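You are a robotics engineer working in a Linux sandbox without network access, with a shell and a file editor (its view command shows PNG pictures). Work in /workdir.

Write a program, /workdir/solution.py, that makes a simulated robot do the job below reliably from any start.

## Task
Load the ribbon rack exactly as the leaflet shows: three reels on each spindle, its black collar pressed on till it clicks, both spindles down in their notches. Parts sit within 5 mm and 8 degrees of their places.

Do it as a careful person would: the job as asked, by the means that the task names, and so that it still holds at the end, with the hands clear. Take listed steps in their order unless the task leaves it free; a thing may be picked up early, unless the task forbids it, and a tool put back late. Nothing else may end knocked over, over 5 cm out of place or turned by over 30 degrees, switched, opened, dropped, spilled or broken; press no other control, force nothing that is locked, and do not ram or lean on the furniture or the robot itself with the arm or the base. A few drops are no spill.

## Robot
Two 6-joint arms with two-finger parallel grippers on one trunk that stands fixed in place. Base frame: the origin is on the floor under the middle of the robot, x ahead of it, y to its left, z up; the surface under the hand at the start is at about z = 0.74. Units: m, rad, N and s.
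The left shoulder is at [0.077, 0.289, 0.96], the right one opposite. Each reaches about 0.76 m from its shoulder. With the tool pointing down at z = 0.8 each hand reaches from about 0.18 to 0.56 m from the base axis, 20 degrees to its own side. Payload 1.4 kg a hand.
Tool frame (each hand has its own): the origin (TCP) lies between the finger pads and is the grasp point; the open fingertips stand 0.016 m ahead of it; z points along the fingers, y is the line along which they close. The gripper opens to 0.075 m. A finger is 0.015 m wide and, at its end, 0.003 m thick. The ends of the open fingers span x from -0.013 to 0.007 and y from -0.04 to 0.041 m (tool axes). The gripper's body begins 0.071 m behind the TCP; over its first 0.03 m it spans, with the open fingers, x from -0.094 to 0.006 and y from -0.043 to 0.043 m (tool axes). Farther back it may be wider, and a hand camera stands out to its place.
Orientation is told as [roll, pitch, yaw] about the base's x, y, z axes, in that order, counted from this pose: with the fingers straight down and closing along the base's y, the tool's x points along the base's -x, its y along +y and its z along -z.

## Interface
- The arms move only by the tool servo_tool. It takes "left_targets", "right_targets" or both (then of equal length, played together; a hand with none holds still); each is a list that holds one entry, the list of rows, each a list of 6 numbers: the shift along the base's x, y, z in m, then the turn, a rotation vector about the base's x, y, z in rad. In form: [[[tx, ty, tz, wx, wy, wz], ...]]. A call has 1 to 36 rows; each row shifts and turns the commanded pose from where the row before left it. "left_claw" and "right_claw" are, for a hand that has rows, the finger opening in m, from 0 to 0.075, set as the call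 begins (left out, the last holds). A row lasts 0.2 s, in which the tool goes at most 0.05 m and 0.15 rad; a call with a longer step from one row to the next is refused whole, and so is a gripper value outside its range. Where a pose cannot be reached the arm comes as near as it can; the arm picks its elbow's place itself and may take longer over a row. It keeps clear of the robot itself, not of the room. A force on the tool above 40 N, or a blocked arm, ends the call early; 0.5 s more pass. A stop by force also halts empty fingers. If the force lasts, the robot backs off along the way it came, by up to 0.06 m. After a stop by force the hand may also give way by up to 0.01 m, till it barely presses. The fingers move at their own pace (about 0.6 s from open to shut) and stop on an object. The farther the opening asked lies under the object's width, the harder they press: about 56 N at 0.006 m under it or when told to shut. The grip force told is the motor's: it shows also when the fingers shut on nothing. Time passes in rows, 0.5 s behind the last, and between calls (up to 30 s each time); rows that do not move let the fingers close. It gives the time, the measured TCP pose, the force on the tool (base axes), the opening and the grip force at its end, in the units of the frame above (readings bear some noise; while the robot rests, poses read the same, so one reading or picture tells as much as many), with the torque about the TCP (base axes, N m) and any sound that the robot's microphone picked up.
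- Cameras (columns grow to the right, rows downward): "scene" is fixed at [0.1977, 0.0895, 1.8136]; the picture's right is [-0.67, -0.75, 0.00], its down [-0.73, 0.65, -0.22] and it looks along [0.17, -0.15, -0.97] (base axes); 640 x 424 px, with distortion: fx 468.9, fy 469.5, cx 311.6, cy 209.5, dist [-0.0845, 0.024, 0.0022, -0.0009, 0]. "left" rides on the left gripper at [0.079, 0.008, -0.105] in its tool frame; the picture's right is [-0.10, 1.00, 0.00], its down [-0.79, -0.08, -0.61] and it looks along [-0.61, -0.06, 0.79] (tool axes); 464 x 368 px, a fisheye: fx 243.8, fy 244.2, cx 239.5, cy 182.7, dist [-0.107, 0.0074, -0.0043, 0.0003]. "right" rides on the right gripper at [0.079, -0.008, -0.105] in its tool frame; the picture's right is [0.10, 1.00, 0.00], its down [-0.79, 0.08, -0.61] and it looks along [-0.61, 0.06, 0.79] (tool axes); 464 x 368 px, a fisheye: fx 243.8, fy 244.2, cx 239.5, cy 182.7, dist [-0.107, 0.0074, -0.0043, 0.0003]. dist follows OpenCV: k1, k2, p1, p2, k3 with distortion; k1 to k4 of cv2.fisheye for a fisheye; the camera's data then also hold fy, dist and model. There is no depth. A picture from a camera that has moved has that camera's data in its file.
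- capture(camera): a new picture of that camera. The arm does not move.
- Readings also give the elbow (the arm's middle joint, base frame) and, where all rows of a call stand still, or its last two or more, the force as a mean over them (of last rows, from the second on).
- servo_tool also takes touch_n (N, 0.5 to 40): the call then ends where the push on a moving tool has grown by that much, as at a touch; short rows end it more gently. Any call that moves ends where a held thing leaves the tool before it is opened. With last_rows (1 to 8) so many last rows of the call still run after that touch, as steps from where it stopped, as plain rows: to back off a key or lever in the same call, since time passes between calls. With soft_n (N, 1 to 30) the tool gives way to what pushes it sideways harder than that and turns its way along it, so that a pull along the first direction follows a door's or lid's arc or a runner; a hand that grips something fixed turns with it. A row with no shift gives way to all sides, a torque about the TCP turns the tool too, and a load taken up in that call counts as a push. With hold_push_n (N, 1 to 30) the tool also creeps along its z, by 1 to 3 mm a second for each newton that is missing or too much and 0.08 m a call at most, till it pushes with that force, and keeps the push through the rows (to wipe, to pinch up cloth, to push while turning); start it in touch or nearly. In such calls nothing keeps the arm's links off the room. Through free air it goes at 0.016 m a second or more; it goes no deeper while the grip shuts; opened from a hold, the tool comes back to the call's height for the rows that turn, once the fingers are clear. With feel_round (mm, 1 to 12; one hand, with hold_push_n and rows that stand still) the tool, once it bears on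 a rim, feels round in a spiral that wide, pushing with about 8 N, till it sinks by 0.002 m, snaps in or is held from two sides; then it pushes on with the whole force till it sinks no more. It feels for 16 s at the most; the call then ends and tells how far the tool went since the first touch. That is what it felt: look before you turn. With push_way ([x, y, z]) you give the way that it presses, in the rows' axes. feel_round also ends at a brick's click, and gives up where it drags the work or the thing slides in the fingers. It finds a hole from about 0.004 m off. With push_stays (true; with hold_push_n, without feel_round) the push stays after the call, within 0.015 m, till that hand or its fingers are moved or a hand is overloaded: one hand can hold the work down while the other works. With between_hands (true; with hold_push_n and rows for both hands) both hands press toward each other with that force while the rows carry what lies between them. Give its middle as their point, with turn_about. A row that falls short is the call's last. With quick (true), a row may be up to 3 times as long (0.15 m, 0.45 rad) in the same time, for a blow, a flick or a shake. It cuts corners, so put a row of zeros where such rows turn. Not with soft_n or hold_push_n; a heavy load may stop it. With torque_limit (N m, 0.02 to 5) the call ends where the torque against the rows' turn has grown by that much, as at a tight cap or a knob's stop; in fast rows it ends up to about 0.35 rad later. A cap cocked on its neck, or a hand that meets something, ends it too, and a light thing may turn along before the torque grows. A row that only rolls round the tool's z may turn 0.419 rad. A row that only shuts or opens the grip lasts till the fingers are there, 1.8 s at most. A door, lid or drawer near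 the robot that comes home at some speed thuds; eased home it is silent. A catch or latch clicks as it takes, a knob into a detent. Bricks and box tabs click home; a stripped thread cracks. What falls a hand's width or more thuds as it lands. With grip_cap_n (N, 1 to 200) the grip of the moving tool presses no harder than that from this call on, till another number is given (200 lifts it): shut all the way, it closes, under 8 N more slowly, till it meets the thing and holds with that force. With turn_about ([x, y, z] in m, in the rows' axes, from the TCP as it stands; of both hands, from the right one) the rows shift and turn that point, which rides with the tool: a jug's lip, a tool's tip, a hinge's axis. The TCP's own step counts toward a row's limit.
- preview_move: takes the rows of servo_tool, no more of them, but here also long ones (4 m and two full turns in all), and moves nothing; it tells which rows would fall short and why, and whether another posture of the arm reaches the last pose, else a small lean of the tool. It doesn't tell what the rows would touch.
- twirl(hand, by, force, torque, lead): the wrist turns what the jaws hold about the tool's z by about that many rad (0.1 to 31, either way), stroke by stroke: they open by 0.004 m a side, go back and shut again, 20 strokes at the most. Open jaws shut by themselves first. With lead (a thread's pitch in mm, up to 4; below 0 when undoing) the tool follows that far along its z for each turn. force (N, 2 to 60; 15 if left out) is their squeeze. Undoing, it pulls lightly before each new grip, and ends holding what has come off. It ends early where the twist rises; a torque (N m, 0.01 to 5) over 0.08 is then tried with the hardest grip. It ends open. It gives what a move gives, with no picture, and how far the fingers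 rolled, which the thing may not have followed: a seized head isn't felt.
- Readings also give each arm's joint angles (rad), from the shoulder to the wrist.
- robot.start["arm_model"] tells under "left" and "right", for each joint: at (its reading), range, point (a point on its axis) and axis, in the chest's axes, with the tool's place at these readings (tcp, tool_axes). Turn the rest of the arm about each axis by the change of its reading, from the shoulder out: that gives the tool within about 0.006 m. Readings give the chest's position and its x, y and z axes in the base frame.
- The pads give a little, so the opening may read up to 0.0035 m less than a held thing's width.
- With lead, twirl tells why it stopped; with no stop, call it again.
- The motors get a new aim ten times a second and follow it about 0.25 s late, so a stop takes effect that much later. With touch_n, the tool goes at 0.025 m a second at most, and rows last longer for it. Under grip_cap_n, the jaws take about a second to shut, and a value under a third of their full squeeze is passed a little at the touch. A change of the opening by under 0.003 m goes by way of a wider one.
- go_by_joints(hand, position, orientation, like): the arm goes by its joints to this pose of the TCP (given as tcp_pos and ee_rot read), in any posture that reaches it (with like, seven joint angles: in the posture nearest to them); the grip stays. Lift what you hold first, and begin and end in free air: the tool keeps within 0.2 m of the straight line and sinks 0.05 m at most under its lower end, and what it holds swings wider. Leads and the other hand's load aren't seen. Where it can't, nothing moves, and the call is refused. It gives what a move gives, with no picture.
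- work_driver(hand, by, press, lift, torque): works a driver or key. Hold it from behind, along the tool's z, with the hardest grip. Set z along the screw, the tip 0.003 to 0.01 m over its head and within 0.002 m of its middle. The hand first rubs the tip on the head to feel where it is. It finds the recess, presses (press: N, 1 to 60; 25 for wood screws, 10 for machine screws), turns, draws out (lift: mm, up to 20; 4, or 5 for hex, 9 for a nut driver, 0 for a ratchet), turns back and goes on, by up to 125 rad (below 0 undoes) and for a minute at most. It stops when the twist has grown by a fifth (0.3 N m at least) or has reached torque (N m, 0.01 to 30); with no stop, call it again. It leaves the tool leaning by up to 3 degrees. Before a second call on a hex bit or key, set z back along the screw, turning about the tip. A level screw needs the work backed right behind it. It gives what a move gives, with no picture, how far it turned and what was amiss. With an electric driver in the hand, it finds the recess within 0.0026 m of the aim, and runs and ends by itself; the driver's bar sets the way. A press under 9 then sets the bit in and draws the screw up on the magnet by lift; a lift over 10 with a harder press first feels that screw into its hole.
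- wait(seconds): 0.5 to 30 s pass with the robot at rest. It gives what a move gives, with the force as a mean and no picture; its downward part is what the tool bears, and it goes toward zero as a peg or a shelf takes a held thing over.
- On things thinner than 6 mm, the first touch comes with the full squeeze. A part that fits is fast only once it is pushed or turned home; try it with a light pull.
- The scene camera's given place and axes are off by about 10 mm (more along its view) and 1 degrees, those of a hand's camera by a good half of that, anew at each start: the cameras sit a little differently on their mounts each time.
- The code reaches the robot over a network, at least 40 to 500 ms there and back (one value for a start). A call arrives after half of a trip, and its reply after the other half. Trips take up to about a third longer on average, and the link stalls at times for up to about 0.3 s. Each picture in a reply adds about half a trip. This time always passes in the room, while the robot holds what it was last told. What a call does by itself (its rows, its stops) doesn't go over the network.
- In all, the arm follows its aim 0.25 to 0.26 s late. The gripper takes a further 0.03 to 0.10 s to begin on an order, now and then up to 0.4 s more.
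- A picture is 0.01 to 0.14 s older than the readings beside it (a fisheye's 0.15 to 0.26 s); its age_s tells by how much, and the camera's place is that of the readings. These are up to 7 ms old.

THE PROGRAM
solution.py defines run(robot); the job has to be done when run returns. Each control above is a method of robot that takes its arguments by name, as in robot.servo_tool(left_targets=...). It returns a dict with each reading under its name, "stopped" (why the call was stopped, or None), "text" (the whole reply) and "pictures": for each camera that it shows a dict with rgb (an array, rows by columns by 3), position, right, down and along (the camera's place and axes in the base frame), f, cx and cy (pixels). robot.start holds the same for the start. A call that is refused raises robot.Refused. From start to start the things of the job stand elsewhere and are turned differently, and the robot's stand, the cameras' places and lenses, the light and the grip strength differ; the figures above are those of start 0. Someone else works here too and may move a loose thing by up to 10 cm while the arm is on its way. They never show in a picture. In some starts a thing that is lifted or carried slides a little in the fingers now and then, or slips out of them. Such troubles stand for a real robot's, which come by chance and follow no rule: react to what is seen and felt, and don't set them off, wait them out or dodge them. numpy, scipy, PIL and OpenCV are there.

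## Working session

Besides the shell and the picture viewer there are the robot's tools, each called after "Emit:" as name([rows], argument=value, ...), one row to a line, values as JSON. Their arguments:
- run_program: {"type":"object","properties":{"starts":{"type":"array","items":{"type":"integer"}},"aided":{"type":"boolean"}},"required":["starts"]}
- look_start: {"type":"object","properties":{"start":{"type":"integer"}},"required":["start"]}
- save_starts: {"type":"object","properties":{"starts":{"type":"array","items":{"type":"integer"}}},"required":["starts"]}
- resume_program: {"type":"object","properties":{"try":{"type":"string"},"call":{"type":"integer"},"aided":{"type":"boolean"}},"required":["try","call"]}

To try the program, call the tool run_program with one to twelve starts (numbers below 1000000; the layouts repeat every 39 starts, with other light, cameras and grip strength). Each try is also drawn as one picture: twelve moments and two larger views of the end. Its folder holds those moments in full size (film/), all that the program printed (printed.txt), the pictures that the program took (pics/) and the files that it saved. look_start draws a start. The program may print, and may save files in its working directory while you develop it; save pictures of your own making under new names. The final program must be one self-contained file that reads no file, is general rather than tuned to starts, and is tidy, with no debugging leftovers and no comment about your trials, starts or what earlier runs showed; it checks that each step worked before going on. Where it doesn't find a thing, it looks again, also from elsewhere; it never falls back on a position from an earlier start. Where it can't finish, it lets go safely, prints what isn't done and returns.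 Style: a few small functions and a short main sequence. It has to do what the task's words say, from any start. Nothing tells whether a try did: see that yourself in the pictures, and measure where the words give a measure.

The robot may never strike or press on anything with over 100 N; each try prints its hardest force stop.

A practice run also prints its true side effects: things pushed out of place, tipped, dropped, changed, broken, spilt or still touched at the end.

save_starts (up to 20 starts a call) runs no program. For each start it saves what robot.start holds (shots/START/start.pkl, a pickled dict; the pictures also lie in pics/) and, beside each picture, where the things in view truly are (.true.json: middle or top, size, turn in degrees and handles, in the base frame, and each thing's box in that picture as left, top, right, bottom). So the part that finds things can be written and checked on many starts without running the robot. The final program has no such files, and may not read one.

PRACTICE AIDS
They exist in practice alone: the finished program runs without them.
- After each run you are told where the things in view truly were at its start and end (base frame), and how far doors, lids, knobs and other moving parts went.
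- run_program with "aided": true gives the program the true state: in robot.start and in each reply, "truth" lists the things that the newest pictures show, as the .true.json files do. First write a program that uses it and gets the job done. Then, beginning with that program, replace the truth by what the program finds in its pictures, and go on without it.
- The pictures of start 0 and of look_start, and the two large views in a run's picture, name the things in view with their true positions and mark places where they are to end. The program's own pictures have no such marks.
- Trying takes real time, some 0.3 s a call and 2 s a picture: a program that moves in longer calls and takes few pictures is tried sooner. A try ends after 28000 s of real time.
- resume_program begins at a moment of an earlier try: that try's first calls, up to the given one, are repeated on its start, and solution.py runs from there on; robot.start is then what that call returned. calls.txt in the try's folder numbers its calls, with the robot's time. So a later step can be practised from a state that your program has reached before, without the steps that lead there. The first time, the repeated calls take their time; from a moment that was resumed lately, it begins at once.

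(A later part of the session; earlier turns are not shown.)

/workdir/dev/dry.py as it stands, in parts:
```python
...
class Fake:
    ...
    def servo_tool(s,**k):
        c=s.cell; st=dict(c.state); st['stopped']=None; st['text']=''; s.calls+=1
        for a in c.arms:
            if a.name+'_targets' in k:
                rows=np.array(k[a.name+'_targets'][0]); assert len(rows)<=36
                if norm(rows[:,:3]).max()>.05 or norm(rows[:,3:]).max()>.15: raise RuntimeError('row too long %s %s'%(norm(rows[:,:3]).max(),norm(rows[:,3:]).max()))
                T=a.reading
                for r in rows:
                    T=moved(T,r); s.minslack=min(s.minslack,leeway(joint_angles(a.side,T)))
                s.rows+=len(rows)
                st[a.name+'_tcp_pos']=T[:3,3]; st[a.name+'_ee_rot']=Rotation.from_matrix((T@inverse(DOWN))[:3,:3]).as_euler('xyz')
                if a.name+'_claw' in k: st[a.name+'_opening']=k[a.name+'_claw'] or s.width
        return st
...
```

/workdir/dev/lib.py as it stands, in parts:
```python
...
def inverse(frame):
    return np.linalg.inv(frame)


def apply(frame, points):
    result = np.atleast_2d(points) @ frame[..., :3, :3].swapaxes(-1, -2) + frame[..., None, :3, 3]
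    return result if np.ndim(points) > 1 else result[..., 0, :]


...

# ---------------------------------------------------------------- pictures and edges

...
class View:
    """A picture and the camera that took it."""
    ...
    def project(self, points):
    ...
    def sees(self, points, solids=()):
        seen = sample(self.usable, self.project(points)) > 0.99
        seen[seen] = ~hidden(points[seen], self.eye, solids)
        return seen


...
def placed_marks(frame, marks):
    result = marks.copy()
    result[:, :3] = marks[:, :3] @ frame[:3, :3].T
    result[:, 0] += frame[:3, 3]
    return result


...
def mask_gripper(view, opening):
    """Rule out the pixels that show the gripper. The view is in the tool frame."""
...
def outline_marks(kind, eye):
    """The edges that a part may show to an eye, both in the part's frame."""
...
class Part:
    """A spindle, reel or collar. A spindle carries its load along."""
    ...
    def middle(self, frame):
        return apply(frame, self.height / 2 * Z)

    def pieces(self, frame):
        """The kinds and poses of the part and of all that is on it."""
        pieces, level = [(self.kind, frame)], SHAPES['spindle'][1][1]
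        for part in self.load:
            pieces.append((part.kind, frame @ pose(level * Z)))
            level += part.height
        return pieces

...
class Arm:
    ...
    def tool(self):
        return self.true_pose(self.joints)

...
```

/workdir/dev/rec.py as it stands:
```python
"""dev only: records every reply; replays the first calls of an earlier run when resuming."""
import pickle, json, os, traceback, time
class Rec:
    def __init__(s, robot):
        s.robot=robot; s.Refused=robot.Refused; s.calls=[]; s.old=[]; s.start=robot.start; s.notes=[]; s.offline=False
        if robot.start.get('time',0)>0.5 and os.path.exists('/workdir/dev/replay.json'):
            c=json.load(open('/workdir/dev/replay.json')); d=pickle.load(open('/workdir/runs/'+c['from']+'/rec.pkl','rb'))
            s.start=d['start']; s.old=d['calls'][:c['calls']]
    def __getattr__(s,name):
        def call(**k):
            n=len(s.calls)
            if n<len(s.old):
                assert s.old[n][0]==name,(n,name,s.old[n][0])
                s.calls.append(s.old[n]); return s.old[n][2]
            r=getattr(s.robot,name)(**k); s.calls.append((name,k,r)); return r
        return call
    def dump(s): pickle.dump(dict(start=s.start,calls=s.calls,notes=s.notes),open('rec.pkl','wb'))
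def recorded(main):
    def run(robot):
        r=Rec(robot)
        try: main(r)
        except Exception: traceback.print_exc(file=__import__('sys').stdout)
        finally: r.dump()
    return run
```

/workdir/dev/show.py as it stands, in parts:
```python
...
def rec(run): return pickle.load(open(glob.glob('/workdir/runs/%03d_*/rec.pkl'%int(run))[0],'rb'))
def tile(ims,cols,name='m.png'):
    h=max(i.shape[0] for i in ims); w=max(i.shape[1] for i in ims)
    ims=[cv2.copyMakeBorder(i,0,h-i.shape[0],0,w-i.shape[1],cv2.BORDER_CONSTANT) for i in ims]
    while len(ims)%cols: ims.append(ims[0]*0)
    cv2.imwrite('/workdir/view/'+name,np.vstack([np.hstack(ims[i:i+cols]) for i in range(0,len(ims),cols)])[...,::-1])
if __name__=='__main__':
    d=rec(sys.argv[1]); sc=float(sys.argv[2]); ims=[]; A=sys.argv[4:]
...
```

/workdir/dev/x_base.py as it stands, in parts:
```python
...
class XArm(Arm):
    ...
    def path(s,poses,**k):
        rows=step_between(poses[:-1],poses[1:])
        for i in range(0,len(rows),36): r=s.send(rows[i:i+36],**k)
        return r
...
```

```bash
cd /workdir; cut -c1-190 runs/013_start0/printed.txt | grep -v "    fit .* 0\.[0-2]" | head -190; wc -l solution.py
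```

```text
   0     0s   look l  455/643 [-8.9 -9.6 -1.3 -3.3 -3.1  3.2]
   0     0s   look r  439/637 [12.6 -8.1 -2.3 -1.3 -1.2  5.2]
   0     0s board [442.2 -64.3 749. ] 2.055174699925779
   1     4s      travel l [-90.5 287.4 201.4] lag [ 0.4  2.6 -1.3] F [ 1.2 -1.2  0.9] 
   2     4s   look l  520/712 [-2.5  1.1  0.6 -0.6 -0.3  0. ]
   3     8s      travel l [ 76.9 302.6 203.3] lag [ 1.2  1.2 -3.4] F [-2.1 -1.1 -0.5] 
   4     8s   look l  755/948 [-2.7  2.3 -8.1  0.   0.8 -0.1]
   5    11s      travel l [ 30.7 147.5 197. ] lag [-0.6  0.3  2.9] F [11.6 -4.5  2.4] 
   6    11s   look l  718/994 [-1.3  2.2 -0.7  0.3  0.2  0.1]
   7    14s      travel l [-124.8  128.8  199.1] lag [-3.  -0.8  1. ] F [ 1.9 -1.3  0.9] 
   8    14s   look l  695/997 [-0.2 -1.1 -0.3  0.2 -0.   0.2]
   9    18s      travel l [-175.8  530.   246.6] lag [-2.5  0.2  1.9] F [ 0.3 -0.2 -1.3] 
  10    20s      travel r [ -91.3 -290.7  202.3] lag [ 1.3  0.7 -2.3] F [-2.4  0.2 -0.2] 
  11    20s   look r  688/926 [-0.3 -2.1  2.9 -1.  -0.2 -0.2]
  12    23s      travel r [  74.4 -291.3  202.7] lag [ 2.   1.3 -2.8] F [ 3.7 -0.2  2.6] 
  13    23s   look r  517/703 [-0.4 -0.  -6.8  0.2  1.2 -0.1]
  14    27s      travel r [  78.4 -104.2  202.7] lag [-0.2  0.4 -2.7] F [-4.8 -1.3 -1.5] 
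  15    27s   look r  644/852 [ 1.1  0.5  0.8 -0.1 -0.1  0.1]
  16    30s      travel r [-89.9 -89.8 197.2] lag [-0.1 -0.2  2.8] F [4.  1.1 1. ] 
  17    30s   look r  762/1038 [ 1.4  0.1  0.8 -0.2 -0.3  0.1]
  17    30s survey spindle (array([-144.1,   75.6,   63. ]), 0)
  17    30s survey red (array([  71.2, -182.8,   10.8]), 1)
  17    30s survey white (array([-90.7, 154.2,  10.4]), 1)
  17    30s survey green (array([ -4.9, 397.5,   1.4]), 1)
  17    30s survey collar (array([ -25. , -167.9,    5.9]), 1)
  17    30s survey spindle (array([-144. ,   76.2,   54.1]), 0)
  17    30s survey blue (array([-144.9, -256.8,   10.3]), 1)
  17    30s survey yellow (array([ 46.1, 285. ,  10.6]), 1)
  17    30s survey pink (array([ 160.3, -273.9,    7.9]), 15)
  17    30s survey collar (array([-111.9,   10.1,    5.5]), 0)
  17    30s TAKE collar by right cost 2.5 lean 10 from [ -24.9 -167.8   -0.1] to [-113.7  -58.7    0. ]
  18    43s      travel r [ -30.  -173.4   78.7] lag [-1.8 -0.9 -5. ] F [-0.5  1.2  1.1] 
  19    43s   look r  721/896 [-1.8 -0.3  0.  -0.2  0.3  0.1]
  20    45s      glide r [ -28.7 -172.1   41.3] lag [-0.1  0.4 -2.5] F [-0.6 -0.4  0.9] 
  21    46s      nudge r [  1.2   1.7 -22.5] [ -25.5 -170.4   18.7] lag [-1.7  0.6 -2.1] F [0.9 0.5 2.1] 
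  22    47s      nudge r [-2.  -0.   0.1] [ -27.5 -170.    18.1] lag [-1.5  0.1 -1.3] F [ 1.8 -0.7  1.6] 
  23    48s      grip r [ -27.9 -170.1   18. ] lag [-1.2  0.2 -1.2] F [ 0.   0.1 -0.4] 
Setback: the collar part is not in the fingers.
  23    48s RECOVER 1
  24    50s      glide r [ -29.8 -170.2   88. ] lag [2.  0.  1.9] F [-0.7 -0.9 -3.9] 
  24    50s SEEK collar
  25    52s      travel r [ -26.9 -165.3  199.7] lag [ 1.9 -2.7  0.3] F [-2.7 -0.4 -0.5] 
  26    52s   look r  851/1090 [-0.1  1.8  0.4 -0.  -0.2  0.2]
  26    52s     fit collar 0 0.86 at [ -76.2 -123.4    3.7] moved [-0.3  3.3  3.7] axis [-1.1 -3.2 57.2] turned 3.4
  26    52s TAKE spindle by right cost 0.3 lean 10 from [-143.9   75.3   -0.7] to [   0. -135.    1.]
  27    58s      travel r [-147.4   70.1  137.7] lag [-0.6 -0.8 -4. ] F [-0.4 -0.5  1.2] 
  28    58s   look r  530/737 [ 1.1 -2.1  0.1 -0.3 -0.1 -0.2]
  28    58s     fit spindle 0 0.77 at [-144.2   74.3    1. ] moved [-0.5 -1.6  1.7] axis [-0.4 -0.3 57.3] turned 0.6
  29    60s      glide r [-145.9   69.4  104.1] lag [-1.1  0.6 -3.5] F [-2.8 -3.2  1.3] 
  30    62s      nudge r [ -0.1   2.2 -23.5] [-144.8   71.5   80.7] lag [-2.2  0.9 -3.4] F [0.8 0.8 4.4] 
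  31    64s      grip r [-146.3   71.1   77.9] lag [-0.7  1.3 -0.6] F [-2.7 -1.   0.1] 
  32    65s      glide r [-145.5   74.8   36.8] lag [ 1.2 -1.   4.2] F [ 6.3  6.8 -1.2] 
  32    65s   held, opening 8.8 force 38
  32    65s PUT spindle [   0. -135.    1.]
  33    71s      travel r [  -2.6 -134.3   44.5] lag [ 2.4 -0.6 -0.5] F [-2.9 -1.  -0.8] 
  34    71s   look r  890/1154 [-0.2  1.5 -0.   0.3 -0.   0.3]
  35    72s      glide r [   1.  -133.1   32.7] lag [-0.8 -1.8 -1.6] F [-0.8  0.2  1.5] 
  35    72s   rim at [   0. -135.   19.]
  36    74s      nudge r [-0.7 -1.3 -7.7] [  -0.4 -134.4   25.1] lag [ 0.2 -1.9 -1.7] F [-0.2  1.1  1.4] 
  37    75s      nudge r [ 0.3 -0.4 -1.6] [   0.3 -134.5   24.1] lag [-0.2 -2.2 -2.3] F [0.  0.3 0.4] 
  38    76s      nudge r [ -0.2  -0.4 -12.1] [   1.6 -134.4   20.4] lag [ -1.6  -2.6 -10.6] F [4.1 0.6 7.4] 
  39    77s      glide r [  -4.8 -134.5   25.3] lag [ 3.9 -0.9  6.7] F [ 0.8 -0.7 -1.2] 
  40    77s   look r  850/1114 [ 0.2 -1.1 -0.4 -0.  -0.  -0.2]
  40    77s     fit spindle 0 0.76 at [  -5.  -135.6   25.4] moved [-0.1 -0.3  0.5] axis [ 1.1 -0.1 57.3] turned 0.4
  41    79s      nudge r [ 3.5  0.4 -0.4] [   2.  -133.1   30.6] lag [ 1.4 -2.3  1.1] F [-10.3  -2.7  -2.7] 
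  42    80s      nudge r [-1.4 -1.3 -7.1] [   2.5 -135.    26.4] lag [-0.2 -1.8 -1.8] F [-0.3  0.9  1.9] 
  43    82s      nudge r [-1.8  0.  -3.9] [   0.4 -134.    22.6] lag [ 0.1 -2.9 -1.9] F [7.  0.4 0.3] 
  44    83s      nudge r [-0.3 -0.7 -0.6] [  -0.2 -135.8   21.8] lag [ 0.3 -1.9 -1.7] F [0.1 0.5 0.4] 
  45    84s      nudge r [ 0.1  0.6 -9.8] [   0.1 -135.2   20.6] lag [  0.3  -1.8 -10.3] F [3.5 1.1 6.4] 
  46    85s      glide r [  -3.7 -135.    25.8] lag [ 2.8 -0.3  6.2] F [ 0.7 -0.5 -2.2] 
  47    85s   look r  856/1106 [ 0.2 -0.5  0.1  0.1 -0.  -0.1]
  47    85s     fit spindle 0 0.76 at [  -2.9 -135.2   25.4] moved [-0.2 -0.  -0.5] axis [ 0.  -0.1 57.3] turned 0.8
  48    87s      nudge r [ 2.1 -0.4 -0.4] [   0.4 -134.5   27.3] lag [ 2.1 -0.9  3.9] F [-0.1  0.  -0.5] 
  49    88s      nudge r [-0.2 -0.8 -3.8] [   2.2 -134.6   27. ] lag [ 0.4 -1.6  0.4] F [3.1 2.1 2.8] 
  50    89s      nudge r [-1.5 -0.8 -4.5] [   0.6 -135.6   23.7] lag [ 0.6 -1.5 -0.8] F [0.9 0.3 1.2] 
  51    90s      nudge r [ -0.4  -0.1 -11.7] [   0.8 -135.5   20. ] lag [ 0.2 -1.6 -8.8] F [1.7 1.1 6.3] 
  52    92s      glide r [  -0.6 -134.7   30. ] lag [ 0.7 -0.1  2. ] F [-1.6 -0.3  0. ] 
  53    92s   look r  869/1123 [ 0.1  0.2  0.1 -0.1  0.   0. ]
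  53    92s     fit spindle 0 0.80 at [  -0.6 -134.7   30.4] moved [-0.5 -0.1  0.4] axis [-0.5 -0.2 57.3] turned 0.4
  54    94s      nudge r [ 0.8  0.3 -5.4] [   0.9 -134.5   28.2] lag [-0.1 -0.2 -1.2] F [-10.4  -3.5  -1.4] 
  55    95s      nudge r [ -0.2   0.2 -16.2] [   3.  -134.    20.6] lag [-2.  -0.1 -9.7] F [-0.7  0.   5.2] 
  56    96s      glide r [  -0.5 -134.1   28.9] lag [-0.  -1.   3.1] F [-8.7 -2.4 -2.2] 
  57    96s   look r  868/1122 [ 0.1 -0.5  0.2 -0.  -0.  -0.1]
  57    96s     fit spindle 0 0.74 at [  -0.6 -134.8   29.4] moved [0.1 0.  0.4] axis [ 0.8  0.3 57.3] turned 0.4
  58    98s      nudge r [-0.4 -0.3 -4.4] [   0.7 -135.3   28.6] lag [-1.4 -0.7 -0.4] F [2.1 0.8 1. ] 
  59    99s      nudge r [-1.3  0.  -5.1] [  -0.8 -135.2   23.9] lag [-1.1 -0.7 -0.8] F [ 2.2 -0.6  0.3] 
  60   100s      nudge r [ -0.2   0.  -11.9] [  -1.  -136.7   14.5] lag [-0.8  0.8 -3.2] F [-2.1  0.2  3.4] 
  61   101s      nudge r [  0.5   1.  -16.5] [  -1.4 -135.3    3.5] lag [ 0.2  0.3 -8.5] F [ 0.6 -1.1  5.3] 
  62   102s      nudge r [ 0.7 -0.  -5.5] [  -1.1 -135.9    3.1] lag [  0.6   0.9 -13.6] F [ 0.7 -1.   9.6] 
  63   104s      nudge r [ 0.5  0.4 -5.1] [  -1.3 -135.1    3.1] lag [  1.3   0.5 -18.7] F [ 1.2 -0.3  9.3] 
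  64   105s      glide r [  -2.8 -135.2   78.3] lag [ 0.2 -0.  -1.2] F [ 5.3  0.5 -0.2] 
  65   106s      grip r [  -2.9 -135.5   77.9] lag [ 0.3  0.3 -0.8] F [1.4 0.3 1.5] 
  66   108s      glide r [  -6.6 -136.7  129.2] lag [-0.5 -0.   3.5] F [ 7.7  2.2 -0.8] 
  67   108s   look r  895/1140 [-0.2  0.8 -0.4 -0.   0.1  0.1]
  67   108s TAKE red by right cost 0.1 lean 10 from [  71.3 -182.7   -0.2] to [   0.  -135.    30.5]
  68   112s      travel r [  64.  -184.5   78.3] lag [-1.6 -0.7 -4.2] F [ 0.7 -0.6  1.4] 
  69   112s   look r  606/776 [-0.2  1.2 -0.3 -0.1  0.1  0. ]
  69   112s     fit red 0 0.98 at [  71.2 -183.     0. ] moved [-0.1 -0.2  0.3] axis [-0.8 -0.  57.3] turned 0.6
  70   114s      glide r [  65.8 -182.9   41.8] lag [-0.3 -1.5 -2.3] F [-3.3 -0.5  1.7] 
  71   116s      nudge r [  1.7  -1.  -22.2] [  69.  -183.6   21.7] lag [-1.6 -1.7 -4.3] F [ 0.2 -0.9  0.9] 
  72   117s      nudge r [-1.5 -0.4 -2.1] [  67.1 -184.1   19.2] lag [-1.2 -1.7 -3.9] F [ 0.7  0.1 -0.4] 
  73   118s      grip r [  67.3 -183.5   18.9] lag [-1.4 -2.3 -3.7] F [10.   0.2  0.5] 
  74   120s      glide r [  68.4 -183.4   36.8] lag [2.6 0.7 3.2] F [ 8.3  1.6 -2. ] 
  74   120s   held, opening 51.7 force 31
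  74   120s PUT red [   0.  -135.    30.5]
  75   123s      travel r [  -0.6 -134.2  151.7] lag [ 0.4 -0.7  1.7] F [7.6 1.4 1.6] 
  76   123s   look r  845/1088 [ 0.5 -1.   0.2  0.2 -0.  -0.1]
  76   123s     fit spindle 0 0.69 at [  -0.1 -134.6    1.8] moved [-0.3 -0.   0.4] axis [-0.2 -0.2 57.3] turned 0.4
  77   125s      glide r [  -0.4 -132.8  143.9] lag [-0.1 -2.1 -3.3] F [-1.1  1.7  2.1] 
  77   125s   rim at [  -0.5 -134.9  128.5]
  78   126s      nudge r [-0.1 -1.5 -9.4] [   0.4 -134.9  135. ] lag [-0.9 -1.6 -3.8] F [7.2 2.3 2. ] 
  79   127s      nudge r [-0.7 -0.  -2. ] [   0.3 -135.2  133.1] lag [-1.4 -1.3 -3.8] F [0.1 0.7 1.5] 
  80   128s      nudge r [-0.6  0.2 -1.1] [  -1.3 -135.   130.4] lag [-0.4 -1.4 -2.3] F [0.5 0.4 0.1] 
  81   130s      nudge r [0.6 0.  1.1] [  -1.3 -135.2  130.5] lag [ 0.1 -1.1 -1.3] F [0.4 1.1 0.7] 
  82   131s      nudge r [ 0.6  0.2 -9. ] [   0.5 -135.1  123.1] lag [-1.  -1.  -2.8] F [ 9.2  3.8 -0.1] 
  82   131s   rim at [  -0.5 -134.9   98.5]
  83   132s      nudge r [ -0.7   0.1 -18.6] [  -1.1 -134.7  105.2] lag [-0.1 -1.2 -3.5] F [2.2 0.7 1.7] 
  84   133s      nudge r [  0.4  -0.1 -13.7] [   0.4 -135.7  100. ] lag [ -1.1  -0.3 -12. ] F [7.8 2.9 5.8] 
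  85   134s      glide r [  -1.8 -135.   108.5] lag [ 1.3 -0.1  3.1] F [-1.1 -0.7 -1.7] 
  86   134s   look r  838/1060 [-0.1  0.5  0.1 -0.2 -0.   0.1]
  86   134s     fit red 0 0.50 at [  -2.7 -133.4  109.2] moved [-0.6  0.5  0.6] axis [ 0.7 -2.8 57.2] turned 3.5
  87   136s      nudge r [ 1.6 -1.3 -4.7] [  -0.5 -133.9  108.9] lag [ 0.8 -0.8 -1.3] F [-0.5  0.8 -0.1] 
  88   138s      nudge r [ 0.1 -1.  -5.9] [   0.2 -134.5  105.3] lag [ 0.3 -1.2 -3.6] F [ 0.8  0.3 -0.2] 
  89   139s      nudge r [-0.4 -0.5 -3.3] [   0.1 -134.9  102.1] lag [-0.  -1.3 -3.6] F [-7.   0.   1.5] 
  90   140s      nudge r [ -0.3  -0.3 -10.6] [   0.6 -134.8   91.3] lag [-0.7 -1.6 -3.3] F [4.7 1.  1.3] 
  91   141s      nudge r [ -0.7   0.1 -39.2] [  -0.6 -135.8   53. ] lag [ 0.2 -0.5 -4.1] F [0.3 0.3 1.4] 
  92   142s      glide r [  -3.5 -136.9   69.1] lag [ 0.4 -0.5  0.1] F [ 1.5  0.  -0.1] 
  93   144s      grip r [  -3.5 -136.9   69. ] lag [ 0.4 -0.5  0.2] F [-0.3 -0.5  0.4] 
  94   145s      glide r [  -9.9 -138.5  120.2] lag [ 2.2 -0.6  3.6] F [ 5.6  1.4 -1.2] 
  95   145s   look r  849/1120 [-0.2  0.4 -0.2  0.1  0.1 -0. ]
  95   145s TAKE white by right cost 0.1 lean 10 from [-90.5 154.3  -0.6] to [   0.  -135.    52.5]
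  96   152s      travel r [-89.8 146.6  78.5] lag [-1.7 -0.8 -4.6] F [ 0.4 -0.9  1. ] 
  97   152s   look r  639/730 [ 0.4 -1.4 -0.9 -0.4 -0.3 -0.1]
  97   152s     fit white 0 0.54 at [-90.9 154.2   0.3] moved [-0.3 -0.3  0.8] axis [-0.3 -0.9 57.3] turned 1.2
  98   154s      glide r [-90.9 148.   42.4] lag [-0.2  0.3 -2.7] F [ -9.9 -10.6   1.2] 
  99   156s      nudge r [ -0.2   2.3 -22.6] [-89.9 151.7  21.4] lag [-1.4 -1.  -4.2] F [-1.4 -1.9  1.1] 
 100   157s      nudge r [-1.1 -1.5 -1.6] [-91.4 149.7  18.4] lag [-1.  -0.5 -2.7] F [0.3 1.5 1.2] 
 101   159s      grip r [-92.2 150.4  18.4] lag [-0.2 -1.1 -2.8] F [2.2 3.4 0.4] 
 102   160s      glide r [-92.6 154.   34.4] lag [0.5 0.1 5.8] F [-0.4 -1.  -2.5] 
 102   160s   held, opening 52.5 force 31
 102   160s PUT white [   0.  -135.    52.5]
 103   165s      travel r [  -0.9 -133.5  151.2] lag [ 0.7 -1.5  2.2] F [2.2 0.9 0.8] 
 104   165s   look r  813/1069 [-0.4  1.2  0.5  0.1 -0.1  0.2]
 104   165s     fit white 0 0.36 at [   6.3 -129.8  148.3] moved [ 6.5  2.  -3.5] axis [-4.8 -2.  57.1] turned 5.5
 104   165s     fit spindle 1 0.85 at [  -1.7 -134.8    2.2] moved [-1.4 -0.7  0.8] axis [ 0.3 -0.6 57.3] turned 0.8
 105   167s      glide r [  -1.9 -134.   140.3] lag [ 0.7 -1.8  0.3] F [-4.2 -1.  -0.7] 
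 105   167s   rim at [  -1.2 -136.   128.5]
 106   168s      nudge r [ 0.5 -1.4 -5.8] [  -1.2 -135.6  138.3] lag [ 0.7 -1.6 -3.4] F [7.2 2.4 2.7] 
 107   170s      nudge r [  0.   -0.3 -16.8] [  -0.1 -135.9  124.4] lag [-0.4 -1.5 -6.4] F [0.5 0.1 4. ] 
 107   170s   rim at [  -1.2 -136.    98.5]
 108   171s      nudge r [ -0.8  -0.  -19.9] [   1.1 -134.5  123. ] lag [ -2.   -2.8 -24.6] F [ 3.3  0.3 14.6] 
 109   173s      nudge r [ -1.6  -1.  -20. ] [   0.5 -135.8  117.1] lag [ -2.7  -2.5 -38.5] F [ 0.9 -0.2 16.9] 
 110   174s      nudge r [ -1.2  -0.1 -15.1] [  10.5 -133.3  116.8] lag [-13.1  -4.5 -52.7] F [ 0.6  0.3 23.8] 
 111   175s      nudge r [ -8.2  -1.9 -15.3] [  14.7 -130.9  113.9] lag [-24.6  -8.4 -64.2] F [ 0.3 -0.8 28.7] 
 112   176s      nudge r [-11.2  -3.6 -22.4] [  18.6 -131.5  100.4] lag [-38.8 -11.  -72.5] F [-1.6  0.9 30.9] 
 113   178s      glide r [  -2.4 -135.   113.8] lag [ 1.3 -0.8 -2.2] F [-2.8 -1.4 -0.1] 
 114   178s   look r  834/1067 [ 0.4 -1.2  0.1  0.  -0.  -0.3]
Setback: the white part sits askew in the fingers.
 114   178s RECOVER 2
 115   180s      glide r [  -3.3 -136.2  145.4] lag [ 1.2 -0.1  4.9] F [ 0.3 -0.8 -1.7] 
 115   180s PUT white [-113.7  146.8    0. ]
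 116   185s      travel r [-112.7  148.3   38. ] lag [-1.  -1.3 -2.9] F [-1.8 -2.2  1.5] 
 117   185s   look r  414/594 [ 0.2 -0.9 -1.3 -0.4 -0.2 -0. ]
Setback: the white part sits askew in the fingers.
 117   185s RECOVER 3
 118   188s      glide r [-111.2  148.2  151.8] lag [-1.2 -0.8 -1.5] F [4.6 6.7 0.3] 
 118   188s PUT white [-113.7  146.8    0. ]
 119   190s      travel r [-114.   146.9   36.2] lag [ 0.5 -0.1 -1.1] F [0.5 0.8 1.3] 
 120   190s   look r  395/578 [-0.5  0.5 -0.1 -0.   0.1  0.1]
Setback: the white part sits askew in the fingers.
 120   190s RECOVER 4
Traceback (most recent call last):
  File "/workdir/dev/rec.py", line 21, in run
    try: main(r)
         ~~~~^^^
  File "solution.py", line 1354, in run
    fill_and_lay(cell, names, notch)
    ~~~~~~~~~~~~^^^^^^^^^^^^^^^^^^^^
  File "solution.py", line 1343, in fill_and_lay
    bring(cell, part, spindle_berth(socket, spindle, part))
    ~~~~~^^^^^^^^^^^^^^^^^^^^^^^^^^^^^^^^^^^^^^^^^^^^^^^^^^
  File "solution.py", line 1324, in bring
    persist(cell, [*cell.loose, part], lambda: None if is_home(cell, part, berth) else next_move(cell, part, berth))
    ~~~~~~~^^^^^^^^^^^^^^^^^^^^^^^^^^^^^^^^^^^^^^^^^^^^^^^^^^^^^^^^^^^^^^^^^^^^^^^^^^^^^^^^^^^^^^^^^^^^^^^^^^^^^^^^^
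  File "solution.py", line 1307, in persist
    recover(cell)
    ~~~~~~~^^^^^^
  File "solution.py", line 1371, in <lambda>
    new=lambda *a,**k: f(old,*a,**k)
                       ~^^^^^^^^^^^^
1423 solution.py
```

```bash
cd /workdir && grep "    fit" runs/013_start0/printed.txt | cut -c1-150; cat > dev/ov.py <<'EOF'
"""ov.py run cols half calls... : noted views with the fitted parts drawn -> view/m.png"""
import sys; sys.path.insert(0,'/workdir/dev')
from lib import *
from show import rec,tile
def noted(d,call):
    n=[x for x in d['notes'] if x['call']==call][0]; v=View(d['calls'][call-1][2]['pictures'][n['cam']])
    st=[c[2] for c in d['calls'][:call] if c[0]!='capture'][-1]
    v.pose=n['mount']; mask_gripper(v,st[n['cam']+'_opening']); v.pose=n['pose']; v.tool=n['pose']@inverse(n['mount']); v.note=n; v.raw=d['calls'][call-1][2]['pictures'][n['cam']]['rgb']; v.state=st; return v
def mk(name,load,frame):
    p=Part(name); p.load=[Part(n) for n in load]; p.pose=frame; return p
def overlay(v,parts,sc=3,half=80,centre=None,dots=True):
    im=cv2.resize(np.clip(v.raw*1.25,0,255).astype(np.uint8),None,fx=sc,fy=sc,interpolation=cv2.INTER_CUBIC)
    solids=[s for p in parts for s in p.solids(p.pose)]
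    for part,col in zip(parts,[(0,255,0),(255,0,255),(0,255,255)]*5):
        m=np.vstack([placed_marks(pl,outline_marks(k,apply(inverse(pl),v.eye))) for k,pl in part.pieces(part.pose)]); m=m[v.sees(m[:,0],solids)]
        if dots:
          for p in v.project(m[:,0]): cv2.circle(im,tuple(np.round((p+.5)*sc-.5).astype(int).tolist()),1,col,-1)
    if centre is None: centre=parts[0].middle(parts[0].pose) if parts else v.tool[:3,3]
    c=((v.project(centre[None])[0])*sc).astype(int)
    im=cv2.copyMakeBorder(im,*[half*sc*2]*4,cv2.BORDER_CONSTANT); c=np.clip(c+half*sc*2,half*sc,[im.shape[1]-half*sc,im.shape[0]-half*sc])
    return im[c[1]-half*sc:c[1]+half*sc,c[0]-half*sc:c[0]+half*sc].copy()
if __name__=='__main__':
    d=rec(sys.argv[1]); ims=[]; half=int(sys.argv[3]); sc=max(1,240//half)
    for c in sys.argv[4:]:
        v=noted(d,abs(int(c))); im=overlay(v,[mk(*p) for p in v.note['parts']][:2],sc,half,dots=int(c)>0); cv2.putText(im,c,(3,14),0,.5,(255,255,0),1); ims.append(im)
    tile(ims,int(sys.argv[2]))
EOF
python3 dev/ov.py 13 3 80 19 34 40 76 86 97 104 114 117
```

```text
  19    43s     fit collar 0 0.82 at [ -24.9 -167.9   -0.2] moved [ 0.1  0.  -0.1] axis [-0.2  0.1 57.3] turned 1.2
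  26    52s     fit collar 0 0.14 at [ -25.3 -172.8   -0.1] moved [-0.5 -4.9  0.1] axis [-0.2  0.3 57.3] turned 0.2
  26    52s     fit collar 0 0.86 at [ -76.2 -123.4    3.7] moved [-0.3  3.3  3.7] axis [-1.1 -3.2 57.2] turned 3.4
  26    52s     fit collar 0 0.24 at [  34.9 -156.     2.6] moved [-5.1  3.8  2.6] axis [ 0.6 -1.7 57.3] turned 1.8
  26    52s     fit collar 0 0.18 at [  69.9 -220.5    1.1] moved [ 2.8 -0.4  1.1] axis [-0.1  0.6 57.3] turned 0.6
  28    58s     fit spindle 0 0.77 at [-144.2   74.3    1. ] moved [-0.5 -1.6  1.7] axis [-0.4 -0.3 57.3] turned 0.6
  34    71s     fit spindle 0 0.76 at [  -3.3 -132.9   46.6] moved [-0.6  0.   2.2] axis [ 0.1  0.  57.3] turned 0.5
  40    77s     fit spindle 0 0.76 at [  -5.  -135.6   25.4] moved [-0.1 -0.3  0.5] axis [ 1.1 -0.1 57.3] turned 0.4
  47    85s     fit spindle 0 0.76 at [  -2.9 -135.2   25.4] moved [-0.2 -0.  -0.5] axis [ 0.  -0.1 57.3] turned 0.8
  53    92s     fit spindle 0 0.80 at [  -0.6 -134.7   30.4] moved [-0.5 -0.1  0.4] axis [-0.5 -0.2 57.3] turned 0.4
  57    96s     fit spindle 0 0.74 at [  -0.6 -134.8   29.4] moved [0.1 0.  0.4] axis [ 0.8  0.3 57.3] turned 0.4
  67   108s     fit spindle 0 0.69 at [   0.1 -134.9    1.4] moved [-0.   0.3  0.4] axis [-0.1  0.1 57.3] turned 0.2
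  69   112s     fit red 0 0.98 at [  71.2 -183.     0. ] moved [-0.1 -0.2  0.3] axis [-0.8 -0.  57.3] turned 0.6
  76   123s     fit red 0 0.47 at [   0.1 -136.2  154.1] moved [-0.1 -0.6  2.2] axis [-1.1  1.8 57.3] turned 2.8
  76   123s     fit spindle 0 0.69 at [  -0.1 -134.6    1.8] moved [-0.3 -0.   0.4] axis [-0.2 -0.2 57.3] turned 0.4
  86   134s     fit red 0 0.50 at [  -2.7 -133.4  109.2] moved [-0.6  0.5  0.6] axis [ 0.7 -2.8 57.2] turned 3.5
  86   134s     fit spindle 0 0.74 at [  -0.6 -134.5    1.8] moved [-0.4 -0.2  0.4] axis [ 0.1 -0.4 57.3] turned 0.6
  95   145s     fit red 0 0.96 at [  -1.8 -135.4   31.9] moved [-1.8 -0.4  1.4] axis [-0.1  0.2 57.3] turned 0.3
  97   152s     fit white 0 0.54 at [-90.9 154.2   0.3] moved [-0.3 -0.3  0.8] axis [-0.3 -0.9 57.3] turned 1.2
 104   165s     fit white 0 0.36 at [   6.3 -129.8  148.3] moved [ 6.5  2.  -3.5] axis [-4.8 -2.  57.1] turned 5.5
 104   165s     fit spindle 1 0.85 at [  -1.7 -134.8    2.2] moved [-1.4 -0.7  0.8] axis [ 0.3 -0.6 57.3] turned 0.8
 114   178s     fit white 0 0.18 at [   0.5 -135.1  113.3] moved [ 3.3  1.2 -0.6] axis [ 3.2 -0.3 57.2] turned 3.8
 117   185s     fit white 0 0.18 at [-109.9  148.5   36.7] moved [2.7 1.6 0.1] axis [ 0.4  2.3 57.3] turned 2.0
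 120   190s     fit white 0 0.18 at [-112.   148.5   36.2] moved [2.7 1.6 0.1] axis [ 0.2  2.7 57.2] turned 2.8
```

View /workdir/view/m.png

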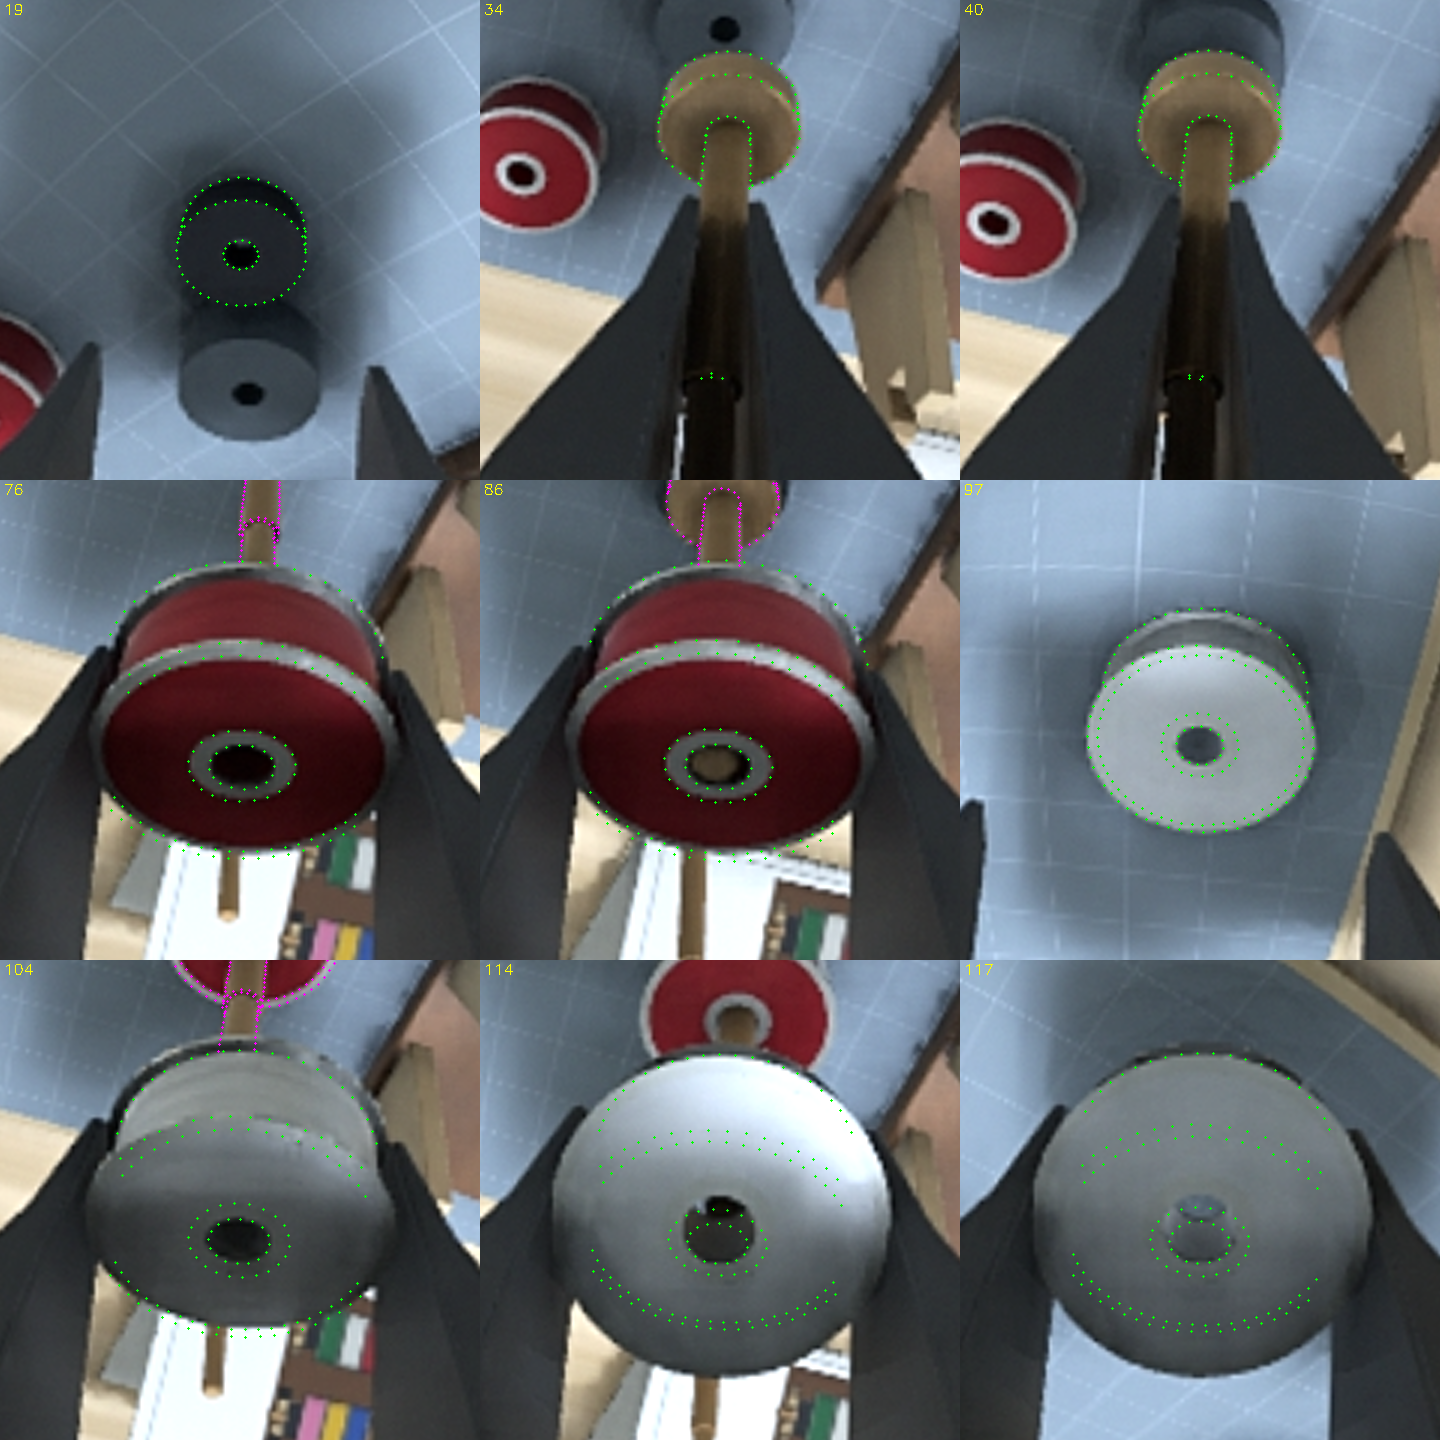

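```bash
cd /workdir && python3 dev/ov.py 13 2 75 -76 -104 -69 -95 && python3 - <<'EOF'
import sys; sys.path.insert(0,'/workdir/dev')
from ov import *
d=rec(13); ims=[]
for c,h in ((76,70),(104,70),(69,45),(95,45)):
    v=noted(d,c); im=overlay(v,[mk(*p) for p in v.note['parts']][:1],350//h,h,dots=False); ims.append(np.clip(255*(im/255.)**.7,0,255).astype(np.uint8))
tile(ims,2)
EOF
```

```text
(no output)
```

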